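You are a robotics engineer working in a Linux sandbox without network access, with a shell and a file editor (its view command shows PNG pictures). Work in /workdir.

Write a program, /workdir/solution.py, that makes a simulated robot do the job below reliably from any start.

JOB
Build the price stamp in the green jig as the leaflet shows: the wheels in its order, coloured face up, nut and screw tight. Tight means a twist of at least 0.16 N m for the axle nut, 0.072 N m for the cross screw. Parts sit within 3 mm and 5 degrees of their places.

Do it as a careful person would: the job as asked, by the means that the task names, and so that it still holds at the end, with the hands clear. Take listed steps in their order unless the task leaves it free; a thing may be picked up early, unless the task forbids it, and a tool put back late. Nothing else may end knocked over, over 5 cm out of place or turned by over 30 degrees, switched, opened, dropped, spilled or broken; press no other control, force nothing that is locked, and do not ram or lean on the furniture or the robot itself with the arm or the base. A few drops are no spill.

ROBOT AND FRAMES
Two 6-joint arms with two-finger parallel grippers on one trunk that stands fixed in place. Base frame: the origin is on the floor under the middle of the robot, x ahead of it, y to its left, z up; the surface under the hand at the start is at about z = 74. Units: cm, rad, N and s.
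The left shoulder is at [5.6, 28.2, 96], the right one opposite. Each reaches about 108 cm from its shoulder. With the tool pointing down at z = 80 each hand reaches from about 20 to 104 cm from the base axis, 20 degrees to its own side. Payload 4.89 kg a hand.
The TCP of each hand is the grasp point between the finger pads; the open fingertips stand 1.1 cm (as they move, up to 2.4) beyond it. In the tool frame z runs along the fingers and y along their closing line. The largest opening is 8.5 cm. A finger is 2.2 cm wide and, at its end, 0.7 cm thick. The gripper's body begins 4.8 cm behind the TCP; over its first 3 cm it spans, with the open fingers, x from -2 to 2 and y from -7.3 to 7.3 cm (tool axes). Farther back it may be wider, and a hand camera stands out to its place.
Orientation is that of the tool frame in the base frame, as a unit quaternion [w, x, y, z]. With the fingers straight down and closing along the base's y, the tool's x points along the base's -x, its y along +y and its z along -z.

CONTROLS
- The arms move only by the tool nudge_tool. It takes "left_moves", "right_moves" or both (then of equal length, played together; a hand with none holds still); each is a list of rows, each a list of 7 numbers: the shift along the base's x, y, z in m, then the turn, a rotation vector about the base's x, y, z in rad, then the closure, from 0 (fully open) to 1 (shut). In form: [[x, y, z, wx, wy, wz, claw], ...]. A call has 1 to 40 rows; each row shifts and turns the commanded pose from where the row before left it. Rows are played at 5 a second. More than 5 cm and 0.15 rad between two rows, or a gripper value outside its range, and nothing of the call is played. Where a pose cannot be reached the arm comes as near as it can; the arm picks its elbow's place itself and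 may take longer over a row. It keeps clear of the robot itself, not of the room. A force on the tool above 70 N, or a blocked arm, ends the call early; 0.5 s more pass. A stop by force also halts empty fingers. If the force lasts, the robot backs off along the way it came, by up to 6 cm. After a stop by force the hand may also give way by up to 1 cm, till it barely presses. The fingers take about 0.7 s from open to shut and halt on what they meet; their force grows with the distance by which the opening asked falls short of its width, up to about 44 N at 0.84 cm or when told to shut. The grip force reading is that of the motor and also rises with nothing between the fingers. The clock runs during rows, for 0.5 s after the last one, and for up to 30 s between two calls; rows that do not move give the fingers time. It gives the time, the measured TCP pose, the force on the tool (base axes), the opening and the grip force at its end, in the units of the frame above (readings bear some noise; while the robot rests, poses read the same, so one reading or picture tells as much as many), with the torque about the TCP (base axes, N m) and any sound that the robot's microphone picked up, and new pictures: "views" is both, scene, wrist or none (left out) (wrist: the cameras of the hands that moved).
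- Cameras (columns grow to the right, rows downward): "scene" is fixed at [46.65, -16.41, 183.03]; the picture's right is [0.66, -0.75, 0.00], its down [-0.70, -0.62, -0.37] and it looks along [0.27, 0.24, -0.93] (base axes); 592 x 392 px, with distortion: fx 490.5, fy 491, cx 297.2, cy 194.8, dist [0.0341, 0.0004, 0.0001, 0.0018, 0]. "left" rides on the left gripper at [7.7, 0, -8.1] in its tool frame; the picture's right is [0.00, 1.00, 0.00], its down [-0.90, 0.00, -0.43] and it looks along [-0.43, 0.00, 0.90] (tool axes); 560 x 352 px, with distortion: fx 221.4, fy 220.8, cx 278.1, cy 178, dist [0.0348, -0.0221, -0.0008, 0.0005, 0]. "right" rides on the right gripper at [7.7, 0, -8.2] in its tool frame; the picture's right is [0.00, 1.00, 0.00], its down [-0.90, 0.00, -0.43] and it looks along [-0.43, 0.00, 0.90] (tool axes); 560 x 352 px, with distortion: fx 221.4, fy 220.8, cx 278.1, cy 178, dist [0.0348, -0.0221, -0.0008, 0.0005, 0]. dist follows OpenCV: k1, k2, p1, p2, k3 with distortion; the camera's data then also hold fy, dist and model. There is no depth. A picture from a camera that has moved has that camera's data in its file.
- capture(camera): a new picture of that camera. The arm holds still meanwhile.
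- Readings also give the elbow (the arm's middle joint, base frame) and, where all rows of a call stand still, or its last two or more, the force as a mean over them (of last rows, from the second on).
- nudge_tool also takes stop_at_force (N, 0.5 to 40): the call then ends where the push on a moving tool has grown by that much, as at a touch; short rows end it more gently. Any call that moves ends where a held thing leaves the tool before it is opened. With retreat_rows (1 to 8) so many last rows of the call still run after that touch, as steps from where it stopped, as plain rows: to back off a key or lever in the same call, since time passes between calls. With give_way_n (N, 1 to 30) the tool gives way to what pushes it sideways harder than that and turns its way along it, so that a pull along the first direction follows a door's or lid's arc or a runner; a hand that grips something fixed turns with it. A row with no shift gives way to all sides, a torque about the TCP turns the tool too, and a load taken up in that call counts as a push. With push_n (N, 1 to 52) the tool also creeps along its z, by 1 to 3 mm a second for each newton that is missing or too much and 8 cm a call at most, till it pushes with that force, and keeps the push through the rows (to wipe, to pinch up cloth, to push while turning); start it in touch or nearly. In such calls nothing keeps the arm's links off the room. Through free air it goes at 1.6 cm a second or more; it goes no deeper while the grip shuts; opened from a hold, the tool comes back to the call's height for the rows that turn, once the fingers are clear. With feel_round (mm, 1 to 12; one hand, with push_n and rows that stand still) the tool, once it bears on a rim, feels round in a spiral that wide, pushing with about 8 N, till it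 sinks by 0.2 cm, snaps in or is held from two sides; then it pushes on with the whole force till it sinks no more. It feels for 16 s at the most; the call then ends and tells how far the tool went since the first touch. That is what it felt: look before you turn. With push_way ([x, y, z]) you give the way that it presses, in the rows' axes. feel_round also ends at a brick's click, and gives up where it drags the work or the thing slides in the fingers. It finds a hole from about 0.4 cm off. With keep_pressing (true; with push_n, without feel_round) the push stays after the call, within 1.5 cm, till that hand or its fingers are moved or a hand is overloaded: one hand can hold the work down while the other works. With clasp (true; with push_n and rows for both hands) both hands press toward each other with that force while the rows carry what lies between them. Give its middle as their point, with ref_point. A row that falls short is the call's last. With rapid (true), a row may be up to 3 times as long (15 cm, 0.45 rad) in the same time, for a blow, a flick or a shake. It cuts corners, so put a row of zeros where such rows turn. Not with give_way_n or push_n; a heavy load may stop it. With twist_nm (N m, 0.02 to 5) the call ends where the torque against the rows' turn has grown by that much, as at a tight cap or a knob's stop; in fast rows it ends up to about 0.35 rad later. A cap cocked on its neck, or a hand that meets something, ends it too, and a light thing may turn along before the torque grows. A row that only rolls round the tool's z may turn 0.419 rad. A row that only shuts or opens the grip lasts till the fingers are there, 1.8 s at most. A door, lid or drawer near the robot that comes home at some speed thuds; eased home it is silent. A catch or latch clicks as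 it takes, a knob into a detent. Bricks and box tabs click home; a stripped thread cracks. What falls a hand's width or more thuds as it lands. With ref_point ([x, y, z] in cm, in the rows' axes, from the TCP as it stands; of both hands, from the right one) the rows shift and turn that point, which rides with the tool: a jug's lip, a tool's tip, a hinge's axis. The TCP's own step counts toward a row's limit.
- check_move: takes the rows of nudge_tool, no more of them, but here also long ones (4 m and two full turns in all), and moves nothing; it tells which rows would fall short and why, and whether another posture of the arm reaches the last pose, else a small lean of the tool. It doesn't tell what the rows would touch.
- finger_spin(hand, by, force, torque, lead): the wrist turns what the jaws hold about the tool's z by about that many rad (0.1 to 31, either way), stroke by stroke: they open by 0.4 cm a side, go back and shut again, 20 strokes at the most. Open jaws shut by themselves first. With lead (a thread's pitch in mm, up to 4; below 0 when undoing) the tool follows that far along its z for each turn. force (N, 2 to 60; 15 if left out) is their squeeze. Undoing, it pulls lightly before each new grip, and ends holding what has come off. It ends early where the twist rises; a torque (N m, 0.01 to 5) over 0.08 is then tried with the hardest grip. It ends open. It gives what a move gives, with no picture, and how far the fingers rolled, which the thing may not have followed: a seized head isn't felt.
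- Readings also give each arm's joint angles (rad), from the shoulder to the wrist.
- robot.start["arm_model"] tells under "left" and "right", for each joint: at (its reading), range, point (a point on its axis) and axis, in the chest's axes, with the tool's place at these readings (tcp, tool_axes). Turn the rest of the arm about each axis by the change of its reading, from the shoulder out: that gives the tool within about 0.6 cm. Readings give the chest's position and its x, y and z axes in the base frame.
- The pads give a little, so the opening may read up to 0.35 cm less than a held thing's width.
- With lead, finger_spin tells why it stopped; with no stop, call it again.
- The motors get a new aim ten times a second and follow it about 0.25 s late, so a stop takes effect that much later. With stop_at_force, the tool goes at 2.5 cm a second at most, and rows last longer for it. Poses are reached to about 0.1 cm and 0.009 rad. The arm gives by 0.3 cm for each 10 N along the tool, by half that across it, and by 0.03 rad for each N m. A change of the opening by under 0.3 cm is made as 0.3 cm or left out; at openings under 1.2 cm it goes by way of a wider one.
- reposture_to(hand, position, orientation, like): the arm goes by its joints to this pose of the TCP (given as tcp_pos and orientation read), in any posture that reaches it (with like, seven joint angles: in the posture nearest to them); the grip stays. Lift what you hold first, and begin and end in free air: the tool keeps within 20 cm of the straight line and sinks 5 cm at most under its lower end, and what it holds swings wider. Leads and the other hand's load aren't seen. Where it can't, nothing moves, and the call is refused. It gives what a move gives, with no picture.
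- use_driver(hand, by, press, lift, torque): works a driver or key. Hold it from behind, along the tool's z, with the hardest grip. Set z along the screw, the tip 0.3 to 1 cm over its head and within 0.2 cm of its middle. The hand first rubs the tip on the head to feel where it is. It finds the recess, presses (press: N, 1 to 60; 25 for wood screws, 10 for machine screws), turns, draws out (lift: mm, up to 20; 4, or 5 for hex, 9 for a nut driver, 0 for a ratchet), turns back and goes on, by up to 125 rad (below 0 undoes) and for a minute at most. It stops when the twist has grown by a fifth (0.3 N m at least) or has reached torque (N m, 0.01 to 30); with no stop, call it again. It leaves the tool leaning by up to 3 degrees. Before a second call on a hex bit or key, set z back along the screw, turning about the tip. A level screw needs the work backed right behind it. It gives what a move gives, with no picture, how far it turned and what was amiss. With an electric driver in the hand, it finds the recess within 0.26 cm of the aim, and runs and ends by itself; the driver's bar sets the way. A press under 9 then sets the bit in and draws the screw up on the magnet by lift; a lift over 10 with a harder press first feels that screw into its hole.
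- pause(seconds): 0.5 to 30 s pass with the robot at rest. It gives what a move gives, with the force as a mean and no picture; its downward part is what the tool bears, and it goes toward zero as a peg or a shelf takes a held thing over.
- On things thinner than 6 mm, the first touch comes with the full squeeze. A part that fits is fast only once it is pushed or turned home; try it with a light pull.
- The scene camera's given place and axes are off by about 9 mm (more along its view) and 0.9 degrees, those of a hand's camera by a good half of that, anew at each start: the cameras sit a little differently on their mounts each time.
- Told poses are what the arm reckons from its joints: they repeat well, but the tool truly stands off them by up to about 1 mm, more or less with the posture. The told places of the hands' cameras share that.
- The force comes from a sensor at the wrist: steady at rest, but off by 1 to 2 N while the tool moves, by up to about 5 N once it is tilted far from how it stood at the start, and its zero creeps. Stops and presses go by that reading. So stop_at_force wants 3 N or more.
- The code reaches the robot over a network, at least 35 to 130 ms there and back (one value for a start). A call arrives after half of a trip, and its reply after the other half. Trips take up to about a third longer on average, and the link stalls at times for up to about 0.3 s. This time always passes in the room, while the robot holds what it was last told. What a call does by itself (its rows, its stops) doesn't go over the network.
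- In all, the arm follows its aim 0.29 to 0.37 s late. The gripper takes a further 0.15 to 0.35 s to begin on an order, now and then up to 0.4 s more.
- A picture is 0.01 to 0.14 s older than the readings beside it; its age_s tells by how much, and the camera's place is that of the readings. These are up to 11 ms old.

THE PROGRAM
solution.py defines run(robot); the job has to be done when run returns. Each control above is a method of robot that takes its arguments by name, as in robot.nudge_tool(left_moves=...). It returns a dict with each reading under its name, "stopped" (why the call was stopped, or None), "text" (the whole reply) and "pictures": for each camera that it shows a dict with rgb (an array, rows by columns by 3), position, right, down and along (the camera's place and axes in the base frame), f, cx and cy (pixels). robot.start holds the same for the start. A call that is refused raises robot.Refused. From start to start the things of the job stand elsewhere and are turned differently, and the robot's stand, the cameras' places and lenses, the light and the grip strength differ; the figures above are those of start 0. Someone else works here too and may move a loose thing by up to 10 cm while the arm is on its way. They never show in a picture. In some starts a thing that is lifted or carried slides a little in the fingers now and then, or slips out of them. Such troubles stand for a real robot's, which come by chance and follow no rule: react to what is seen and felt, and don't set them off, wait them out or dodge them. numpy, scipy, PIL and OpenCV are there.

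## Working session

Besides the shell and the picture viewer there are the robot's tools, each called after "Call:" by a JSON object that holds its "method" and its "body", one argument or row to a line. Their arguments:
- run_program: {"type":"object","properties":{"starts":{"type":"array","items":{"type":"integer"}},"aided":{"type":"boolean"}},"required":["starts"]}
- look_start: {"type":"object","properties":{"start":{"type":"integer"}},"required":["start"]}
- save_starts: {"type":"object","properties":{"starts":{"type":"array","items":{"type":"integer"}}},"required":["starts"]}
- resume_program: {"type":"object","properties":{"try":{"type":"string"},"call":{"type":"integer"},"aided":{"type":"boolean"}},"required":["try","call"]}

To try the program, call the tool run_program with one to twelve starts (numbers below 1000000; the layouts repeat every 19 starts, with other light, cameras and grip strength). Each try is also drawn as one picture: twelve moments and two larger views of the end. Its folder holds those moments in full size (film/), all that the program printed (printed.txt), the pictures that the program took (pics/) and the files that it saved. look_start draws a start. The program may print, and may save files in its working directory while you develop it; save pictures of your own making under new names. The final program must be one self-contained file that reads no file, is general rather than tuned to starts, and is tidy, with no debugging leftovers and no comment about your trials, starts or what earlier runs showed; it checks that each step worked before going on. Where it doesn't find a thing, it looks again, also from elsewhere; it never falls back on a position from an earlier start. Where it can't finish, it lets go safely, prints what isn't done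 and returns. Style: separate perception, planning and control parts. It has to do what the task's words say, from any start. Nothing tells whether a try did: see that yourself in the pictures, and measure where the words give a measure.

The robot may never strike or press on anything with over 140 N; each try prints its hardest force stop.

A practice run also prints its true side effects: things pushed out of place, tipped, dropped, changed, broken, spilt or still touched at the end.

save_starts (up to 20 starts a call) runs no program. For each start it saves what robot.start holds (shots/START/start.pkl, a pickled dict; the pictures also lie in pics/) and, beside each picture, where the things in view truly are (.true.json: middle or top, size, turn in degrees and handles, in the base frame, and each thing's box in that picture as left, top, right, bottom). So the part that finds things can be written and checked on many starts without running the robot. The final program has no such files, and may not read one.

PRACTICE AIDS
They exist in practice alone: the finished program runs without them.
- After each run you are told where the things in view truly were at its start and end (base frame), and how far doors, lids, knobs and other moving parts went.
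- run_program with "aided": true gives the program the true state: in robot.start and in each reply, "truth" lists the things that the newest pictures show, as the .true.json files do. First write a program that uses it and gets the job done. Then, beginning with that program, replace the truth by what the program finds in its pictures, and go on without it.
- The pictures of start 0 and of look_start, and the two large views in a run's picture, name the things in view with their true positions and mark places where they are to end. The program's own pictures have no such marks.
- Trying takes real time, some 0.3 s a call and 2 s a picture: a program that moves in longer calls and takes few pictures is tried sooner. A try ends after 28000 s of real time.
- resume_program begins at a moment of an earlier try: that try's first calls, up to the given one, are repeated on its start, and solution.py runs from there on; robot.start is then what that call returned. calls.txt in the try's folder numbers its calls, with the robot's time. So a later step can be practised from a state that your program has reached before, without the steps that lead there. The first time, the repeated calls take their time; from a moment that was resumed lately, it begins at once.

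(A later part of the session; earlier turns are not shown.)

```bash
cd /workdir; cat dev/p7_planning.py
```

```text
# ======================================================================================
# Planning: keeping clear of things
# ======================================================================================

CRUISE = TABLE + 11.0
MARGIN = 1.0
FULL_OPENING, PALM = 8.51, 4.8


class Setback(Exception):
    """A step did not work out, but may be tried again."""


class Slip(Setback):
    """The load has left the fingers."""


class Impasse(Exception):
    """The job can't be finished."""


@functools.lru_cache(maxsize=256)
def hand_bulk(opening):
    """The hand with its body and the housing of its camera."""
    return Shape([*hand_shape(opening).solids, prism(rectangle(-2, 2, -3.8, 3.8), -7.8, -PALM),
                  prism(rectangle(-5.8, 10.3, -2.6, 2.6), -13, -7.4)])


class Rig:
    """An arm as it is to move: its links, its hand at some opening, and its load in the tool frame."""

    def __init__(self, arm, opening, load=None):
        self.arm, self.linkage, self.load = arm, arm.linkage, load
        self.shape = hand_bulk(round(opening, 1))
        self.hull = np.vstack([self.shape.corners, self.shape.points[::15], *([load.points[::5]] if load else [])])

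    def spheres(self, tool):
        """Centres and radii that cover it all, or None out of reach."""
        links = self.linkage.posture(tool)
        return links and (np.vstack([links[0], apply(tool, self.hull)]), np.append(links[1], np.zeros(len(self.hull))))

    def raised(self, tool, level=CRUISE):
        return shifted(tool, EZ * max(0.0, level - apply(tool, self.hull)[:, 2].min()))

    def leeway(self, tool, points, with_load=False):
        """How far the hand stays from the points as it comes straight down to the pose."""
        gaps = [9.0]
        points = points[np.linalg.norm(points - tool[:3, 3], axis=1) < 17]
        for height in (0, 1.5, 3, 5, 8) if len(points) else ():
            local = apply(inverse(shifted(tool, EZ * height)), points)
            gaps.append(-self.shape.depth(local).max())
            if with_load:
                gaps.append(-self.load.shape.depth(apply(inverse(self.load.frame), local)).max())
        return min(gaps)


class Room:
    """What stands in the arms' way. All but walls, leaflet and arms stays under the cruising height."""

    def __init__(self):
        self.jig, self.walls, self.easels = None, [], []
        self.parked = {}
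        self.stamp = []
        self.strays = {}

    def bodies(self, but=None):
        return [body for body in (self.jig, *self.stamp, *self.strays.values()) if body and body is not but]

    def points(self, but=None):
        return np.vstack([np.zeros((0, 3)), *(body.points[::2] for body in self.bodies(but))])

    def blockers(self, but=None):
        return self.easels + self.bodies(but)

    @contextlib.contextmanager
    def including(self, part):
        """Counts the part in with the stamp for the time being."""
        self.stamp.append(part)
        try:
            yield
        finally:
            self.stamp.remove(part)

    def holds(self, point):
        """Whether a point lies in the work area round the jig."""
        x, y, _ = apply(inverse(self.jig.frame), point)
        return -70 < x < 70 and -42 < y < 45 and all(point @ normal < offset for normal, offset in self.walls)

    def clearance(self, rig, tool):
        """How far all of the rig stays from the walls, the leaflet and the other arm, which is parked."""
        spheres = rig.spheres(tool)
        if not spheres:
            return -math.inf
        centres, radii = spheres
        gaps = [offset - centres @ normal for normal, offset in self.walls]
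        gaps += [-easel.shape.depth(apply(inverse(easel.frame), centres)) for easel in self.easels]
        gaps += [(cdist(centres, others) - sizes).min(1) - 2
                 for arm, (others, sizes) in self.parked.items() if arm is not rig.arm]
        return min((float((gap - radii).min()) for gap in gaps), default=math.inf)

    def admits(self, rig, tool, margin=MARGIN):
        return self.clearance(rig, tool) > margin and self.clearance(rig, rig.raised(tool)) > MARGIN

    def route(self, rig, start, goal):
        """Waypoints: up to the cruising height, across, drawing back where need be, and down."""
        least = min(MARGIN, self.clearance(rig, start) - 0.3, self.clearance(rig, goal) - 0.3)
        for extra, back, on in sorted(itertools.product((0, 3, 8), (0, 8, 16, 26), (0, 8, 16, 26)), key=sum):
            first, last = rig.raised(start, CRUISE + extra), rig.raised(goal, CRUISE + extra)
            across = [first, shifted(first, -EX * back), shifted(last, -EX * on), last]
            legs = [rig.linkage.between(a, b, 3.0, 0.2) for a, b in itertools.pairwise([start, *across, goal])]
            if (all(rig.raised(tool)[2, 3] < tool[2, 3] + 0.7 for leg in legs[1:-1] for tool in leg)
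                    and all(self.clearance(rig, tool) >= max(least, -1) for leg in legs for tool in leg[:-1])):
                return [*across, goal]
        raise Setback("the arm has no clear way")


# ======================================================================================
# Planning: where to look from
# ======================================================================================

def viewpoint(room, arm, target, heading, distance, tilt=0.0, level=TABLE + 4):
    """A clear pose in which the camera aims at the target, leaning as far as the reach demands; or None."""
    rig, camera = Rig(arm, FULL_OPENING), arm.mount.true
    across = rot(EZ * arm.linkage.bearing(pose(target, DOWN)))[:, 1]
    for lean, extra in itertools.product((0, 12, 24, 36), (0, 5)):
        axes = rot(across * -rad(lean)) @ tool_axes(heading, tilt)
        tool = rig.raised(pose(target - axes @ apply(camera, EZ * (distance + extra)), axes), level)
        eye = apply(tool, camera[:3, 3])
        if (room.admits(rig, tool) and rig.leeway(tool, room.points()) > 1.5
                and not any(easel.hides(eye, np.array([target]), 0.5)[0] for easel in room.easels)):
            return tool
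    return None


def close_viewpoints(room, arm, target, distance, first, blockers):
    """Two poses that show the target from well apart, or None; first is the heading that is tried first."""
    tools, sights = [], []
    for turn in (0, 70, -70, 35, -35, 105, -105, 140, -140):
        tool = viewpoint(room, arm, target, first + rad(turn), distance)
        if tool is None:
            continue
        eye = apply(tool, arm.mount.true[:3, 3])
        apart = all(unit(eye - target) @ sight < math.cos(rad(19)) for sight in sights)
        if apart and not any(body.hides(eye, np.array([target]), 0.6)[0] for body in blockers):
            tools.append(tool)
            sights.append(unit(eye - target))
        if len(tools) == 2:
            return tools
    return None


# ======================================================================================
# Planning: the steps of the job, and how to hold each part
# ======================================================================================

NUT_TWIST, SCREW_TWIST = 0.22, 0.11


@dataclass
class Pinch:
    """A way to hold a part: where the fingertips go in its frame, and the tool's headings and tilts there.
    At a thin part they sink on past that point, unless the floor stops them."""
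    point: tuple
    width: float
    opening: float
    headings: tuple = tuple(range(0, 360, 15))
    sink: float = 0.0
    tilts: tuple = (0, 10, -10, 18, -18, 27, -27, 36, -36)

    def tool(self, heading, tilt):
        """The tool's pose in the part's frame. A tilted hand holds with the lower corners of its pads."""
        axes = tool_axes(heading, tilt)
        along = min(0.85, 2 * abs(tilt))
        tips = self.point - axes[:, 0] * math.copysign(along, tilt) + EZ * (1.1 - along) * abs(math.sin(tilt))
        return pose(tips - axes[:, 2] * fingertip(self.width), axes)


BY_AXLE = Pinch((0, 0, 5.8), 0.8, 3.0)
BY_BLOCK = Pinch((0, 0, 3.6), 2.6, 4.5, (0, 180))
BY_BLOCK_ENDS = Pinch((0, 0, 4.5), 3.2, 5.0, (90, 270))
BY_WHEEL = Pinch((0, 0, 0.15), 3.95, 5.1)
BY_SPACER = Pinch((0, 0, 0.04), 2.55, 3.6, sink=0.35)
BY_COVER = Pinch((2.3, 0, 0.04), 3.0, 4.2, (0, 180), 0.15)
BY_NUT = Pinch((0, 0, 0.3), 2.78, 3.9)
BY_SHANK = Pinch((-0.88, 0, 0), 0.4, 1.5, (180,), 0.35, (0,))
BY_HEAD = Pinch((0.69, 0, 0), 0.87, 1.8, (0, 180), 0.35)
BY_LENGTH = [Pinch((0, aside, 0), 1.81, 2.9, (90, 270), 0.35, (0,)) for aside in (0, 0.45, -0.45)]
BY_LENGTH_TILTED = Pinch((0, 0, 0), 1.81, 2.9, (90, 270), 0.35)
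BY_HEAD_FROM_ABOVE = Pinch((0, 0, 0.94), 0.87, 1.8)
BY_HEAD_END_ON = Pinch((0, 0, SHANK - 0.1), 0.87, 1.8)
BY_NECK = Pinch((-0.35, 0, 0.45), 2.95, 4.3, (180,))
BY_HANDLE = Pinch((2.6, 0, 0.6), 3.5, 4.8, (0, 180))
BY_HANDLE_END_ON = Pinch((0, 0, 6.2), 3.25, 4.7)
BY_KNOB = Pinch((6.3, 0, 2.3), 2.7, 4.4, (0, 180))


@dataclass
class Thread:
    """How the fingers screw a part down: the hold, its way (cm), the lead (mm) and the twist (N m)."""
    pinch: Pinch
    travel: float
    lead: float
    twist: float


@dataclass
class Step:
    """A part and its seat. Positions are in the frame of the axle plate as it lies in the jig."""
    kind: Kind
    pinches: tuple
    seat: tuple
    ledges: tuple
    aside: tuple
    heading: float = None
    thread: Thread = None
    end_on: Pinch = None

    @property
    def on_axle(self):
        return self.seat[0] == 0 and self.seat[2] > 0

    @property
    def let_go_under(self):
        """The height over its seat from which the part finds its own way down."""
        if self.kind is AXLE_PLATE:
            return 0.5
        return max(0.2, self.ledges[0] - 1) if self.on_axle else 0.2

    def accepts(self, offset):
        """Whether a part that is seen that far off its seat sits right, allowing for the camera's errors."""
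        return (norm(offset[:2]) < (0.45 if self.on_axle else 0.3) and abs(offset[2]) < 0.28
                and norm(offset[3:5]) < rad(1.3 if self.kind is AXLE_PLATE else 3.5)
                and (self.kind is not COVER_PLATE or abs(offset[5]) < rad(3)))

    def goal(self, plate, held):
        """The tool's pose with the part in its seat; a round part is turned to suit the hand."""
        seat = plate @ pose(self.seat)
        if self.heading is not None:
            turn = yaw_of(plate) + self.heading - split_axes((seat @ inverse(held))[:3, :3])[0]
            seat = seat @ level_pose((0, 0, 0), turn)
        return seat @ inverse(held)

    def hover(self, plate, goal):
        """The pose in which one picture shows both the part and where it goes."""
        return shifted(goal, plate[:3, :3] @ self.aside + EZ * (self.ledges[0] + 0.6))


def assembly_steps(wheel_order):
    """The leaflet's steps. Ledges are the heights over a seat at which a part may catch on its way down."""
    def on_axle(kind, pinch, height, aside=(3, 0, 0), heading=0.0, thread=None):
        ledges = tuple(top - height for top in (AXLE, AXLE - 1.85) if top > height + 0.3)
        return Step(kind, (pinch,), (0, 0, height), ledges, aside, heading, thread)

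    steps = [Step(AXLE_PLATE, (BY_AXLE,), (0, 0, 0), (0.35,), (0, 0, 1.8)),
             Step(HANDLE_BLOCK, (BY_BLOCK, BY_BLOCK_ENDS), (BLOCK_X, 0, PLATE), (0.82,), (0, 0, 2.0))]
    height = PLATE
    for tint in wheel_order:
        steps += [on_axle(WHEELS[tint], BY_WHEEL, height), on_axle(SPACER_RING, BY_SPACER, height + WHEEL)]
        height += WHEEL + SPACER
    return steps[:-1] + [
        on_axle(COVER_PLATE, BY_COVER, COVER_SEAT, (0, -3.5, 0.2), None),
        on_axle(AXLE_NUT, BY_NUT, AXLE - 0.68, (0, 3, 0), math.pi / 2, Thread(BY_NUT, 0.8, 1.25, NUT_TWIST)),
        Step(CROSS_SCREW, (BY_SHANK, BY_HEAD, *BY_LENGTH, BY_LENGTH_TILTED), (BLOCK_X, 0, COVER_SEAT + COVER - 0.82),
             (0.82, 0.49), (0, 1.5, 0), math.pi / 2, Thread(BY_HEAD_FROM_ABOVE, SHANK - 0.82, 0.01, 0.05), BY_HEAD_END_ON),
        Step(SCREWDRIVER, (BY_NECK, BY_HANDLE), (BLOCK_X, 0, COVER_SEAT + COVER + SCREW - SHANK + 0.6), (0.0,),
             (0, 1.5, 0), math.pi / 2, None, BY_HANDLE_END_ON)]


@dataclass
class Grasp:
    """An arm's pose at a part. A direct one serves to fit the part; others only to lay it down elsewhere."""
    arm: object
    pinch: Pinch
    tool: np.ndarray
    direct: bool


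def serves(room, step, plate, rig, pinch):
    """Whether the rig can fit its load as it holds it."""
    if pinch is not step.pinches[0]:
        return False
    if step.end_on:
        return rig.arm.hand == "right" and lean_of(rig.load.frame @ pose(rotation=DOWN)) < 0.01
    goal = step.goal(plate, rig.load.frame)
    hover = step.hover(plate, goal)
    return (lean_of(goal @ pose(rotation=DOWN)) < rad(19 if step.kind is HANDLE_BLOCK else 5)
            and all(room.admits(rig, tool) and rig.linkage.spare(tool) > 1.5 for tool in (goal, hover)))


def plan_grasp(room, arms, step, plate, part, clutter):
    """The best grasp: clear of things, upright, and fit for the step if there is such a one."""
    points = np.vstack([room.points(part), clutter])
    options = []
    for arm, (rank, pinch) in itertools.product(arms, enumerate(step.pinches)):
        for heading, tilt in itertools.product(pinch.headings, pinch.tilts):
            tool = part.frame @ pinch.tool(rad(heading), rad(tilt))
            if arm.linkage.spare(tool) > 1.2 and lean_of(tool @ pose(rotation=DOWN)) < rad(40):
                held = inverse(tool) @ part.frame
                direct = abs(tilt) < 19 and serves(room, step, plate, Rig(arm, pinch.width, Body(part.shape, held)), pinch)
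                cost = (2.5 * (not direct) + 0.3 * rank + abs(tilt) / 25 + 0.15 * abs(arm.linkage.roll(tool))
                        + 0.4 * (arm is not arms[0]) + (step.kind is AXLE_PLATE) * (1 - math.sin(rad(heading))))
                options.append((cost, Grasp(arm, pinch, tool, direct)))
    best, least = None, 14.0
    for cost, grasp in sorted(options, key=lambda option: option[0]):
        rig = Rig(grasp.arm, grasp.pinch.opening)
        if cost < least and room.admits(rig, grasp.tool, 0.15):
            leeway = rig.leeway(grasp.tool, points)
            cost += (1.2 * max(0.0, 1.2 - leeway) + 10 * max(0.0, 0.3 - leeway)
                     + 4 * max(0.0, MARGIN - room.clearance(rig, grasp.tool)))
            if cost < least:
                best, least = grasp, cost
    if best is None:
        raise Setback(f"the {step.kind.name} lies where no hand can take it")
    return best


def plan_laying(room, rig, kind, clutter):
    """The tool's pose with its load at rest on a free spot in front of the jig."""
    points = np.vstack([room.points(), clutter])
    tree, options = cKDTree(points[:, :2]), []
    turns = (-90, -120, -150) if kind.upright else (0, 30, -30)
    for x, y, turn in itertools.product(range(-12, 20, 2), range(-13, -30, -2), range(-180, 180, 30)):
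        place = room.jig.frame @ level_pose((x, y, 0), rad(turn)) @ kind.at_rest
        tool = place @ inverse(rig.load.frame)
        free = tree.query(apply(place, rig.load.shape.corners[::6])[:, :2])[0].min()
        cost = (max(0.0, 5 - free) + math.hypot(x - 5, y + 16) / 20 + 0.7 * (turn not in turns)
                + 0.1 * abs(rig.linkage.roll(tool)))
        options.append((cost, tool))
    for _, tool in sorted(options, key=lambda option: option[0]):
        if room.admits(rig, tool) and rig.leeway(tool, points, with_load=True) > 1:
            return tool
    raise Setback(f"there is no free spot for the {kind.name}")


def plan_nesting(goal, held):
    """The axle plate's way into its close pocket: round end first, drawn against the wall there, then levelled."""
    seat = goal @ held
    return [seat @ pose((x - 1.5, 0, z), rot(EY * -rad(tilt))) @ pose((1.5, 0, 0)) @ inverse(held)
            for x, z, tilt in ((0.9, 1.0, 15), (0.9, 0, 15), (-0.2, 0, 15), (-0.12, -0.03, 2), (-0.03, -0.06, 0))]


def plan_offering(room):
    """The right hand's pose as it offers a thing, thick end first, to the left."""
    axes = tool_axes(rad(-90), rad(-45))
    return pose(apply(room.jig.frame, (12, -19, 13)) - axes[:, 2] * fingertip(0.5), axes)


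def plan_taking(upright, pinch):
    """The left hand's pose as it holds a thing end on; upright is the pose of its standing model."""
    along = -upright[:3, 2]
    back = unit(-EX + along * along[0])
    return pose(apply(upright, pinch.point) - along * fingertip(pinch.width),
                np.column_stack([back, np.cross(along, back), along]))
```

```bash
cd /workdir; cat dev/p9_control.py
```

```text
# ======================================================================================
# Control: looking round
# ======================================================================================

# Where each hand surveys from: offsets from the jig's middle, heading and tilt (degrees)
SURVEY = {"left": [(-25, 0, 0, 0), (-2, 3, 0, 0), (-2, 28, 0, 0), (8, 35, 15, 20), (-25, 28, 0, 0), (-20, 30, 75, 20)],
          "right": [(-25, -5, 0, 0), (-2, -8, 0, 0), (-2, -28, 0, 0), (8, -38, 0, 20), (-2, -46, 0, 0), (-25, -35, 0, 0)]}
# How the jig is viewed for calibration: heading, tilt, distance, and aim to the side
CALIBRATION = [(0, 0, 32, 0), (0, 0, 23, -10), (0, 0, 23, 10), (0, 25, 26, 0),
               (60, 0, 23, 0), (100, 0, 30, 0), (-60, 0, 23, 0), (-100, 0, 30, 0)]


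class Scout:
    """Takes the cameras round and finds things with them."""

    def __init__(self, pilot):
        self.pilot, self.room, self.arms = pilot, pilot.room, pilot.arms
        self.survey_views, self.taken = [], []

    def get_bearings(self):
        """Finds the jig, the leaflet and the walls, and calibrates both cameras on the jig."""
        views, jig, leaflet = [], None, None
        for x, y, z in ((48, 24, 104), (44, 14, 110), (54, 30, 108)):
            for arm in self.arms:
                for tool in (pose((x, y * arm.side, z), DOWN),
                             pose((x + 4, y * arm.side, z), tool_axes(rad(-15 * arm.side), rad(28)))):
                    views.append(self.pilot.view_from(arm, tool))
            jig = find_jig(views) if jig is None else jig
            leaflet = None if jig is None else find_leaflet(views[1::2], jig)
            if leaflet is not None:
                break
        else:
            raise Setback("the jig and its leaflet were not found")
        self.room.jig, self.room.easels = Body(JIG_SHAPE, jig), [Body(EASEL_SHAPE, leaflet)]
        for arm in reversed(self.arms):
            views += self.calibrate(arm)
        self.room.easels = [Body(EASEL_SHAPE, refit_leaflet(views, leaflet))]
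        walls = (find_wall(views, self.room.jig.frame, outward, np.arange(near, far, 0.3), self.room.easels)
                 for outward, near, far in ((-EX, 35, 85), (EY, 20, 60)))
        self.room.walls = [(normal, offset - 1) for normal, offset in filter(None, walls)]

    def calibrate(self, arm):
        views = []
        for further in (0, 4):
            middle = apply(self.room.jig.frame, (5, 0, 1))
            tools = (viewpoint(self.room, arm, middle + EY * aside, rad(heading), distance + further, rad(tilt), CRUISE + 1)
                     for heading, tilt, distance, aside in CALIBRATION)
            views += [self.pilot.view_from(arm, tool) for tool in tools if tool is not None]
            jig = calibrate(views, self.room.jig.frame) if len(views) > 3 else None
            if jig and jig.support > 0.5:
                self.room.jig = jig
                return views
        raise Setback(f"the {arm.hand} camera could not be calibrated on the jig")

    def read_leaflet(self):
        leaflet, arm, views = self.room.easels[0].frame, self.arms[0], []
        for x, heading, distance in ((3, 0, 32), (12, -15, 28), (-6, 10, 30), (3, 0, 40)):
            tool = viewpoint(self.room, arm, apply(leaflet @ SHEET, (x, 25, 1)), rad(heading), distance, rad(48), CRUISE)
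            if tool is not None:
                views.append(self.pilot.view_from(arm, tool))
                order = read_wheel_order(views, refit_leaflet(views, leaflet))
                if order:
                    return order
        raise Setback("the order of the wheels could not be read from the leaflet")

    def survey(self, height=98.0, shift=(0.0, 0.0)):
        middle = apply(self.room.jig.frame, (5, 0, 0))[:2] + shift
        self.survey_views, self.taken = [], []
        for arm in sorted(self.arms, key=lambda arm: arm not in self.pilot.busy):
            for x, y, heading, tilt in SURVEY[arm.hand]:
                tools = (pose((*(middle + (x - back, y - arm.side * back)), height), tool_axes(rad(heading), rad(tilt)))
                         for back in (0, 4, 8, 12))
                tool = next((tool for tool in tools if self.room.admits(Rig(arm, FULL_OPENING), tool)), None)
                if tool is not None:
                    self.survey_views.append(self.pilot.view_from(arm, tool))

    def close_views(self, target, distance, blockers, heading=None):
        for arm in self.pilot.nearest_first(target):
            first = arm.linkage.bearing(pose(target, DOWN)) - rad(35) if heading is None else heading
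            tools = close_viewpoints(self.room, arm, target, distance, first, blockers)
            if tools:
                return [self.pilot.view_from(arm, tool) for tool in tools]
        return []

    def inspect(self, kind, lead, follow=True):
        """Looks closely at a lead, and round it if the part has been moved; gives (part, views) or None."""
        blockers = self.room.blockers(self.room.strays.get(kind))
        views = self.close_views(lead.middle, kind.distance, all_but_jig(blockers))
        if not views:
            return None
        part = kind.grounded(views, kind.examine(views, kind.seed(lead.frame), blockers).frame, blockers)
        if part.support > kind.least_support:
            return part, views
        nearby = candidates(kind, views[-1:], blockers, self.room.holds, 4) if follow else []
        if nearby and nearby[0].support > kind.least_support - 0.1:
            return self.inspect(kind, nearby[0], False)
        return None

    def searches(self, kind, near):
        """Sets of views to search, with what stood in them and is gone: near a point, then ever new surveys."""
        if near is not None:
            yield self.close_views(np.array([*near[:2], TABLE + 1.0]), 28, []), []
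        if kind is not CROSS_SCREW:
            yield self.survey_views, self.taken
        for height, shift in ((93, (0, 0)), (99, (-7, 6)), (91, (5, -6))):
            self.survey(height, shift)
            yield self.survey_views, []

    def find(self, kind, lead=None, near=None):
        """A loose part of that kind, and the close views that show it."""
        found = lead and self.inspect(kind, lead)
        searches = self.searches(kind, near)
        while not found:
            views, gone = next(searches, (None, None))
            if views is None:
                raise Setback(f"no {kind.name} was found")
            blockers = self.room.blockers(self.room.strays.get(kind)) + gone
            leads = [body for body in candidates(kind, views, blockers, self.room.holds)[:4] if body.support > 0.33]
            found = next(filter(None, (self.inspect(kind, body) for body in leads)), None)
        if kind in self.room.strays:
            self.room.strays[kind] = found[0]
        return found

    def check(self, part, rise=0.0, heading=55):
        """Where a part of the stamp truly sits; it is sought up to that far above its pose."""
        views = self.close_views(part.middle, 21, [], yaw_of(self.room.jig.frame) + rad(heading))
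        return refit_placed(views, part, rise, self.room.blockers(part)), views


# ======================================================================================
# Control: building the stamp
# ======================================================================================

ATTEMPTS = 14
PECKS = [np.array([radius * math.cos(angle), radius * math.sin(angle), 0])
         for radius, start in ((1, 0), (1.73, 30), (2, 0)) for angle in np.radians(start + np.array([0, 180, 60, 240, 120, 300]))]


class Builder:
    def __init__(self, robot):
        self.left, self.right = self.arms = [Arm(robot, hand) for hand in ("left", "right")]
        self.room = Room()
        self.pilot = Pilot(self.arms, self.room)
        self.scout = Scout(self.pilot)
        self.plate = None
        self.steps = None
        self.unchecked = None  # (arm, part, whether it was felt to go home) for a part that was set in last
        self.first_places = {}
        self.screw_tight = False

    def prepare(self):
        self.scout.get_bearings()
        self.steps = assembly_steps(self.scout.read_leaflet())
        self.plate = self.room.jig.frame @ pose((0, 0, JIG_TOP + 0.02))
        self.scout.survey()
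        self.clear_the_jig(*self.steps[:2])

    def assemble(self):
        while self.steps:
            self.persist(self.steps[0], self.use_screwdriver if self.steps[0].kind is SCREWDRIVER else self.mount)
            self.steps.pop(0)
        self.square_handle()

    def left_to_do(self):
        if self.steps is None:
            return "the whole stamp"
        return ", ".join([*(step.kind.name for step in self.steps), "squaring the handle"])

    def clear_the_jig(self, plate_step, block_step):
        """Notes where the two tall parts stand, and takes the block away if it lies on the jig."""
        for kind in (AXLE_PLATE, HANDLE_BLOCK):
            self.room.strays[kind], _ = self.scout.find(kind)
        if plate_step.kind.shape.depth(apply(inverse(self.plate), self.room.strays[HANDLE_BLOCK].points) * (1, 1, 0.05)).max() > -1.5:
            self.persist(block_step, None)

    def persist(self, step, mount):
        """Gets a part and mounts it, or lays it aside; after a setback it is sought anew."""
        lead, near, touched = self.room.strays.get(step.kind), None, np.zeros((0, 3))
        for _ in range(ATTEMPTS):
            if not self.unchecked:
                part, views = self.scout.find(step.kind, lead, near)
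                clutter = clutter_points(views, self.scout.survey_views, part.middle, [*self.room.easels, part])
                lead, near = part, None
            try:
                if self.unchecked:
                    part, clutter = self.misfit(step), touched[:0]
                    if not part:
                        return
                grasp = plan_grasp(self.room, self.pilot.nearest_first(part.middle), step, self.plate, part,
                                   np.vstack([clutter, touched]))
                if not self.pick(step.kind, part, grasp):
                    touched = np.vstack([touched, self.back_off(grasp)])
                elif mount and grasp.direct:
                    mount(step, grasp.arm)
                    if not self.unchecked:
                        return
                else:
                    lead = self.lay_down(step.kind, grasp.arm)
                    if not mount:
                        return
            except Setback as setback:
                print(f"{step.kind.name}: {setback}; trying again")
                lead, near = self.recover(step, lead)
        raise Setback(f"the {step.kind.name} could not be fitted")

    def recover(self, step, lead):
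        """Empties the hands; tells where to look for the part: (a lead, a point)."""
        if self.left.load and self.left.load.shape is DRIVER_SHAPE:
            with contextlib.suppress(Setback):
                self.hand_back(step)
        near = None
        for arm in self.arms:
            if arm.load:
                with contextlib.suppress(Setback):
                    lead = self.lay_down(step.kind, arm)
            if arm.load:
                raise Impasse(f"the {step.kind.name} could not be laid down")
            if arm.lost_at is not None:
                arm.release()
                lead, near, arm.lost_at = None, arm.lost_at, None
        return lead, near

    def pick(self, kind, part, grasp):
        """Takes the part up; False if the fingers met something on their way down."""
        arm, pinch, level = grasp.arm, grasp.pinch, grasp.tool[2, 3]
        above = shifted(grasp.tool, EZ * (part.points[:, 2].max() - apply(part.frame, pinch.point)[2] + 2.2))
        self.pilot.travel(arm, Rig(arm, pinch.opening).raised(above))
        arm.grip(pinch.opening)
        self.pilot.travel(arm, above)
        arm.settle(above)
        again = fit([arm.look()], part.shape, part.frame, (0.1, 0.1, 0.02, 0, 0, 0.02), blockers=self.room.blockers(part))
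        if again.support < 0.35 or norm(again.middle - part.middle) > 0.35:
            raise Setback("it is no longer where it was seen")
        self.first_places.setdefault(kind, part.frame)
        touched = arm.lower(level - pinch.sink, [level])
        if touched and arm.tool[2, 3] > level + 0.25:
            return False
        arm.take(pinch, part.shape, part.frame)
        self.scout.taken.append(part)
        self.room.strays.pop(kind, None)
        arm.lift(2.0, 0.5)
        return True

    @staticmethod
    def back_off(grasp):
        """Lifts the hand off what it met; gives points there for the next plan to avoid."""
        arm, half = grasp.arm, grasp.arm.opening / 2
        tips = apply(arm.tool, [(0, side * (half + 0.35), fingertip(arm.opening)) for side in (-1, 1)])
        arm.lift(2.0)
        return tips

    def set_down(self, arm, goal):
        self.pilot.travel(arm, shifted(goal, EZ * 3))
        arm.lower(goal[2, 3] - 1.2, [goal[2, 3]])

    def lay_down(self, kind, arm):
        """Lays the load on a free spot in front of the jig, within reach of both hands."""
        middle = apply(self.room.jig.frame, (3, -20, 0))
        clutter = clutter_points([], self.scout.survey_views, middle, self.room.easels + self.scout.taken, 24, 0.6)
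        for _ in range(3):
            goal = plan_laying(self.room, arm.rig, kind, clutter)
            self.set_down(arm, goal)
            part = Body(kind.shape, arm.tool @ arm.load.frame)
            if arm.tool[2, 3] < goal[2, 3] + 0.8:
                break
            clutter = np.vstack([clutter, part.points])
            arm.lift(2.0)
        else:
            arm.lower(goal[2, 3] - 1.2, [goal[2, 3]])
        arm.release()
        self.unchecked = None
        arm.lift(2.0)
        if kind in (AXLE_PLATE, HANDLE_BLOCK):
            self.room.strays[kind] = part
        return part

    def hand_over(self, step):
        """The right hand offers what it holds across, and the left takes it end on."""
        upright = step.kind.upright
        self.pilot.travel(self.right, plan_offering(self.room))
        self.right.load = refit_held(self.right.look(), self.right.load)
        part = Body(upright.shape, self.right.tool @ self.right.load.frame @ upright.frame)
        self.take_over(self.left, self.right, plan_taking(part.frame, step.end_on), step.end_on, part)

    def hand_back(self, step):
        """The reverse of the hand-over."""
        pinch, upright = step.pinches[0], step.kind.upright
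        offered = plan_offering(self.room) @ inverse(pinch.tool(math.pi, 0)) @ upright.frame
        self.pilot.travel(self.left, plan_taking(offered, step.end_on))
        self.left.load = refit_held(self.left.look(), self.left.load)
        part = Body(step.kind.shape, self.left.tool @ self.left.load.frame @ inverse(upright.frame))
        self.take_over(self.right, self.left, part.frame @ pinch.tool(math.pi, 0), pinch, part)

    def take_over(self, taker, giver, goal, pinch, part):
        def short_of(tool, distance):
            return tool @ pose((0, 0, -distance))

        taker.grip(pinch.opening)
        self.pilot.busy.add(taker)
        try:
            taker.move(short_of(goal, 14), short_of(goal, 6))
            taker.move(short_of(goal, 0.9), stride=0.5, stop_at_force=6)
            taker.settle(short_of(goal, 0.9))
            taker.feel(goal, stride=0.1, stop_at_force=4)
            taker.take(pinch, part.shape, part.frame)
            giver.release()
            giver.feel(short_of(giver.tool, 4), stride=0.5)
            giver.move(short_of(giver.tool, 8))
        finally:
            taker.move(short_of(goal, 10), stride=2.0)

    def aim(self, step, arm):
        """From one picture of the load and the stamp: the tool's pose with the load in its seat."""
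        view, taken = arm.look(), arm.load
        arm.load = refit_held(view, taken)
        slide = offset_between(taken.frame, arm.load.frame)
        if arm.load.support < 0.3 or norm(slide[:3]) > 0.35 or norm(slide[3:5]) > rad(4):
            raise Setback("it has shifted in the fingers")

        def refit(body):
            blockers = [*self.room.blockers(body), Body(arm.load.shape, view.tool @ arm.load.frame)]
            return fit([view], body.shape, body.frame, (0.3, 0.3, 0.01, 0, 0, 0.01), blockers=blockers)

        stamp = {body.shape: body for body in self.room.stamp}
        if step.kind is AXLE_PLATE:
            plate = refit(self.room.jig).frame @ pose((0, 0, JIG_TOP + 0.02))
        elif step.end_on:
            plate = refit(stamp[COVER_SHAPE]).frame @ pose((0, 0, -COVER_SEAT))
        else:
            plate = refit(stamp[AXLE_SHAPE]).frame
        if step.kind is COVER_PLATE:
            x, y, _ = (refit(stamp[BLOCK_SHAPE]).frame - plate)[:3, 3]
            plate = level_pose(plate[:3, 3], math.atan2(y, x))
        return step.goal(plate, arm.load.frame)

    def mount(self, step, arm):
        """Brings the load into its seat and lets go; a threaded part is then run down."""
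        if step.end_on:
            self.hand_over(step)
            arm = self.left
        part, felt_home = self.insert(step, arm)
        arm.release()
        if step.thread:
            self.screw_down(arm, part, step.thread)
        else:
            self.unchecked = arm, part, felt_home
            arm.feel(arm.rig.raised(arm.tool, self.plate[2, 3] + AXLE + 1), stride=0.7)

    def misfit(self, step):
        """Looks at the part that was set in. If it sits right it counts as fitted; else it is given as it sits."""
        arm, part, felt_home = self.unchecked
        with self.room.including(part):
            looks = (self.scout.check(part, step.ledges[0], turn)[0] for turn in (55, 90))
            seen = next((body for body in looks if body.support > (0.4 if felt_home else 0.66)), None)
        if seen and not step.accepts(offset_between(part.frame, seen.frame)):
            self.unchecked = arm, part, False
            return seen
        self.unchecked = None
        if seen:
            part.frame = level_pose((*seen.frame[:2, 3], part.frame[2, 3]), yaw_of(seen.frame))
        elif not felt_home:
            arm.lost_at = part.middle
            raise Setback("it is not in its seat")
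        self.room.stamp.append(part)
        if step.kind is AXLE_PLATE:
            self.plate = part.frame
        return None

    def insert(self, step, arm):
        """Takes the load as far in as it goes. Gives the part as it is to sit, and whether it was felt to."""
        for _ in range(2):
            self.pilot.travel(arm, step.hover(self.plate, step.goal(self.plate, arm.load.frame)))
            goal, load = self.aim(step, arm), arm.load
            try:
                height = self.nest(arm, goal) if step.kind is AXLE_PLATE else self.feel_in(step, arm, goal)
            except Slip:
                arm.lost_at, height = None, math.inf
            held, seat = arm.tool @ load.frame, apply(self.plate, step.seat)
            if not arm.load or height < step.let_go_under:
                place = (*held[:2, 3], seat[2]) if step.thread else seat
                return Body(load.shape, level_pose(place, yaw_of(held))), height < 0.2
            arm.lift(2.0)
        raise Setback("it would not go in")

    @staticmethod
    def nest(arm, goal):
        """Sets the axle plate in its pocket. Gives the height at which it ends."""
        start, *way = plan_nesting(goal, arm.load.frame)
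        arm.settle(start)
        arm.feel(*way, stride=0.1, turn=0.02, stop_at_force=20)
        return ((arm.tool - goal) @ arm.load.frame)[2, 3]

    def feel_in(self, step, arm, goal):
        """Lowers the load; where it catches it is tried round about. Gives the height at which it ends."""
        overhang = max(0.0, fingertip(arm.opening) - arm.load.points[:, 2].max())
        level, wary = step.ledges[0] + 0.5, [goal[2, 3] + ledge for ledge in (*step.ledges, overhang)]
        bottom = max(goal[2, 3] - 0.3, self.plate[2, 3] + AXLE - PALM + 0.25)
        spot, pecks = shifted(goal, EZ * level), iter(())
        while True:
            arm.settle(spot)
            touched = arm.lower(bottom, wary)
            height = (arm.tool - goal)[2, 3]
            if height < overhang + 0.2 or not touched:
                return height - overhang
            if height < level - 0.2:
                entered = height < step.ledges[0] - 0.2
                level, middle = height, pose(arm.tool[:3, 3], goal[:3, :3])
                pecks = iter(PECKS[:6] if entered and step.on_axle else PECKS)
                pitch = 0.07 if entered else 0.12
            offset = next(pecks, None)
            if offset is None:
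                return height
            arm.play([[0, 0, 0.25, 0, 0, 0]])
            spot = shifted(middle, offset * pitch + EZ * 0.25)

    def screw_down(self, arm, part, thread):
        """Runs the part that was just set on its thread down with the fingers. The nut ends tight by that."""
        is_nut = part.shape is NUT_SHAPE
        arm.settle(level_pose(part.frame[:3, 3], split_axes(arm.tool[:3, :3])[0]) @ thread.pinch.tool(0, 0))
        spins, stops = 0, 0
        while spins < (8 if is_nut else 3) and stops < (2 if is_nut else 1):
            stops += arm.spin(thread.lead, thread.twist)
            if arm.opening < thread.pinch.width - 0.3:
                break
            spins += 1
        arm.release()
        arm.lift(3.0)
        if not spins:
            arm.lost_at = part.middle
            raise Setback("it is not on its thread")
        part.frame = shifted(part.frame, -EZ * thread.travel)
        self.room.stamp.append(part)
        if is_nut:
            seen, _ = self.scout.check(part, thread.travel)
            if not stops or seen.support > 0.4 and seen.frame[2, 3] > part.frame[2, 3] + 0.3:
                raise Impasse("the nut does not go home and tight")

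    def use_screwdriver(self, step, arm):
        """Tightens the screw, and puts the screwdriver back where it lay."""
        if not self.screw_tight:
            self.hand_over(step)
            for _ in range(4):
                self.pilot.travel(self.left, step.hover(self.plate, step.goal(self.plate, self.left.load.frame)))
                self.left.settle(self.aim(step, self.left))
                self.screw_tight = self.left.drive(SCREW_TWIST)
                self.left.lift(2.0)
                if self.screw_tight:
                    break
            else:
                raise Setback("the screw did not come tight")
            self.hand_back(step)
        self.set_down(arm, self.first_places[step.kind] @ inverse(refit_held(arm.look(), arm.load).frame))
        arm.release()
        arm.lift(3.0)

    def square_handle(self):
        """Tightening drags the block round on its pins; a pinch at the knob evens it out with the cover."""
        stamp = {body.shape: body for body in self.room.stamp}
        for tries_left in reversed(range(4)):
            block, views = self.scout.check(stamp[BLOCK_SHAPE])
            cover = refit_placed(views, stamp[COVER_SHAPE], 0.0, self.room.blockers(stamp[COVER_SHAPE]))
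            if min(block.support, cover.support) < 0.45:
                raise Setback("the stamp is not seen to stand in its place")
            skews = np.array([wrap(yaw_of(body.frame) - yaw_of(self.room.jig.frame)) for body in (block, cover)])
            skew = np.average(skews, weights=(4, 3))
            if abs(skew) < rad(0.9) or not tries_left:
                break
            turn = -skew - math.copysign(rad(1.0), skew)
            self.pinch_knob(level_pose((*block.frame[:2, 3], stamp[BLOCK_SHAPE].frame[2, 3]), yaw_of(block.frame) + turn))
        if abs(skews).max() > rad(4.5):
            raise Setback("the handle block stays askew")

    def pinch_knob(self, block):
        """Shuts the fingers where the knob of a block at that pose would be."""
        arm, goal = self.left, block @ BY_KNOB.tool(math.pi, 0)
        self.pilot.travel(arm, Rig(arm, BY_KNOB.opening).raised(goal))
        arm.grip(BY_KNOB.opening)
        self.pilot.travel(arm, shifted(goal, EZ * 3))
        arm.settle(shifted(goal, EZ * 3))
        if not arm.lower(goal[2, 3], [goal[2, 3]]):
            arm.grip(0)
            arm.release()
        arm.lift(3.0)

    def stand_back(self):
        """Sets down whatever is still held, and takes both hands out of the way."""
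        for arm in self.arms:
            with contextlib.suppress(Setback):
                if arm.load:
                    arm.lower(arm.tool[2, 3] + TABLE - apply(arm.tool, arm.load.points)[:, 2].min() - 0.5, [])
                    arm.release()
                self.pilot.park(arm)


def run(robot):
    builder = Builder(robot)
    try:
        builder.prepare()
        builder.assemble()
        print("The stamp is built.")
    except (Setback, Impasse, robot.Refused) as trouble:
        print(f"Stopped: {trouble}. Not done: {builder.left_to_do()}.")
    builder.stand_back()
```

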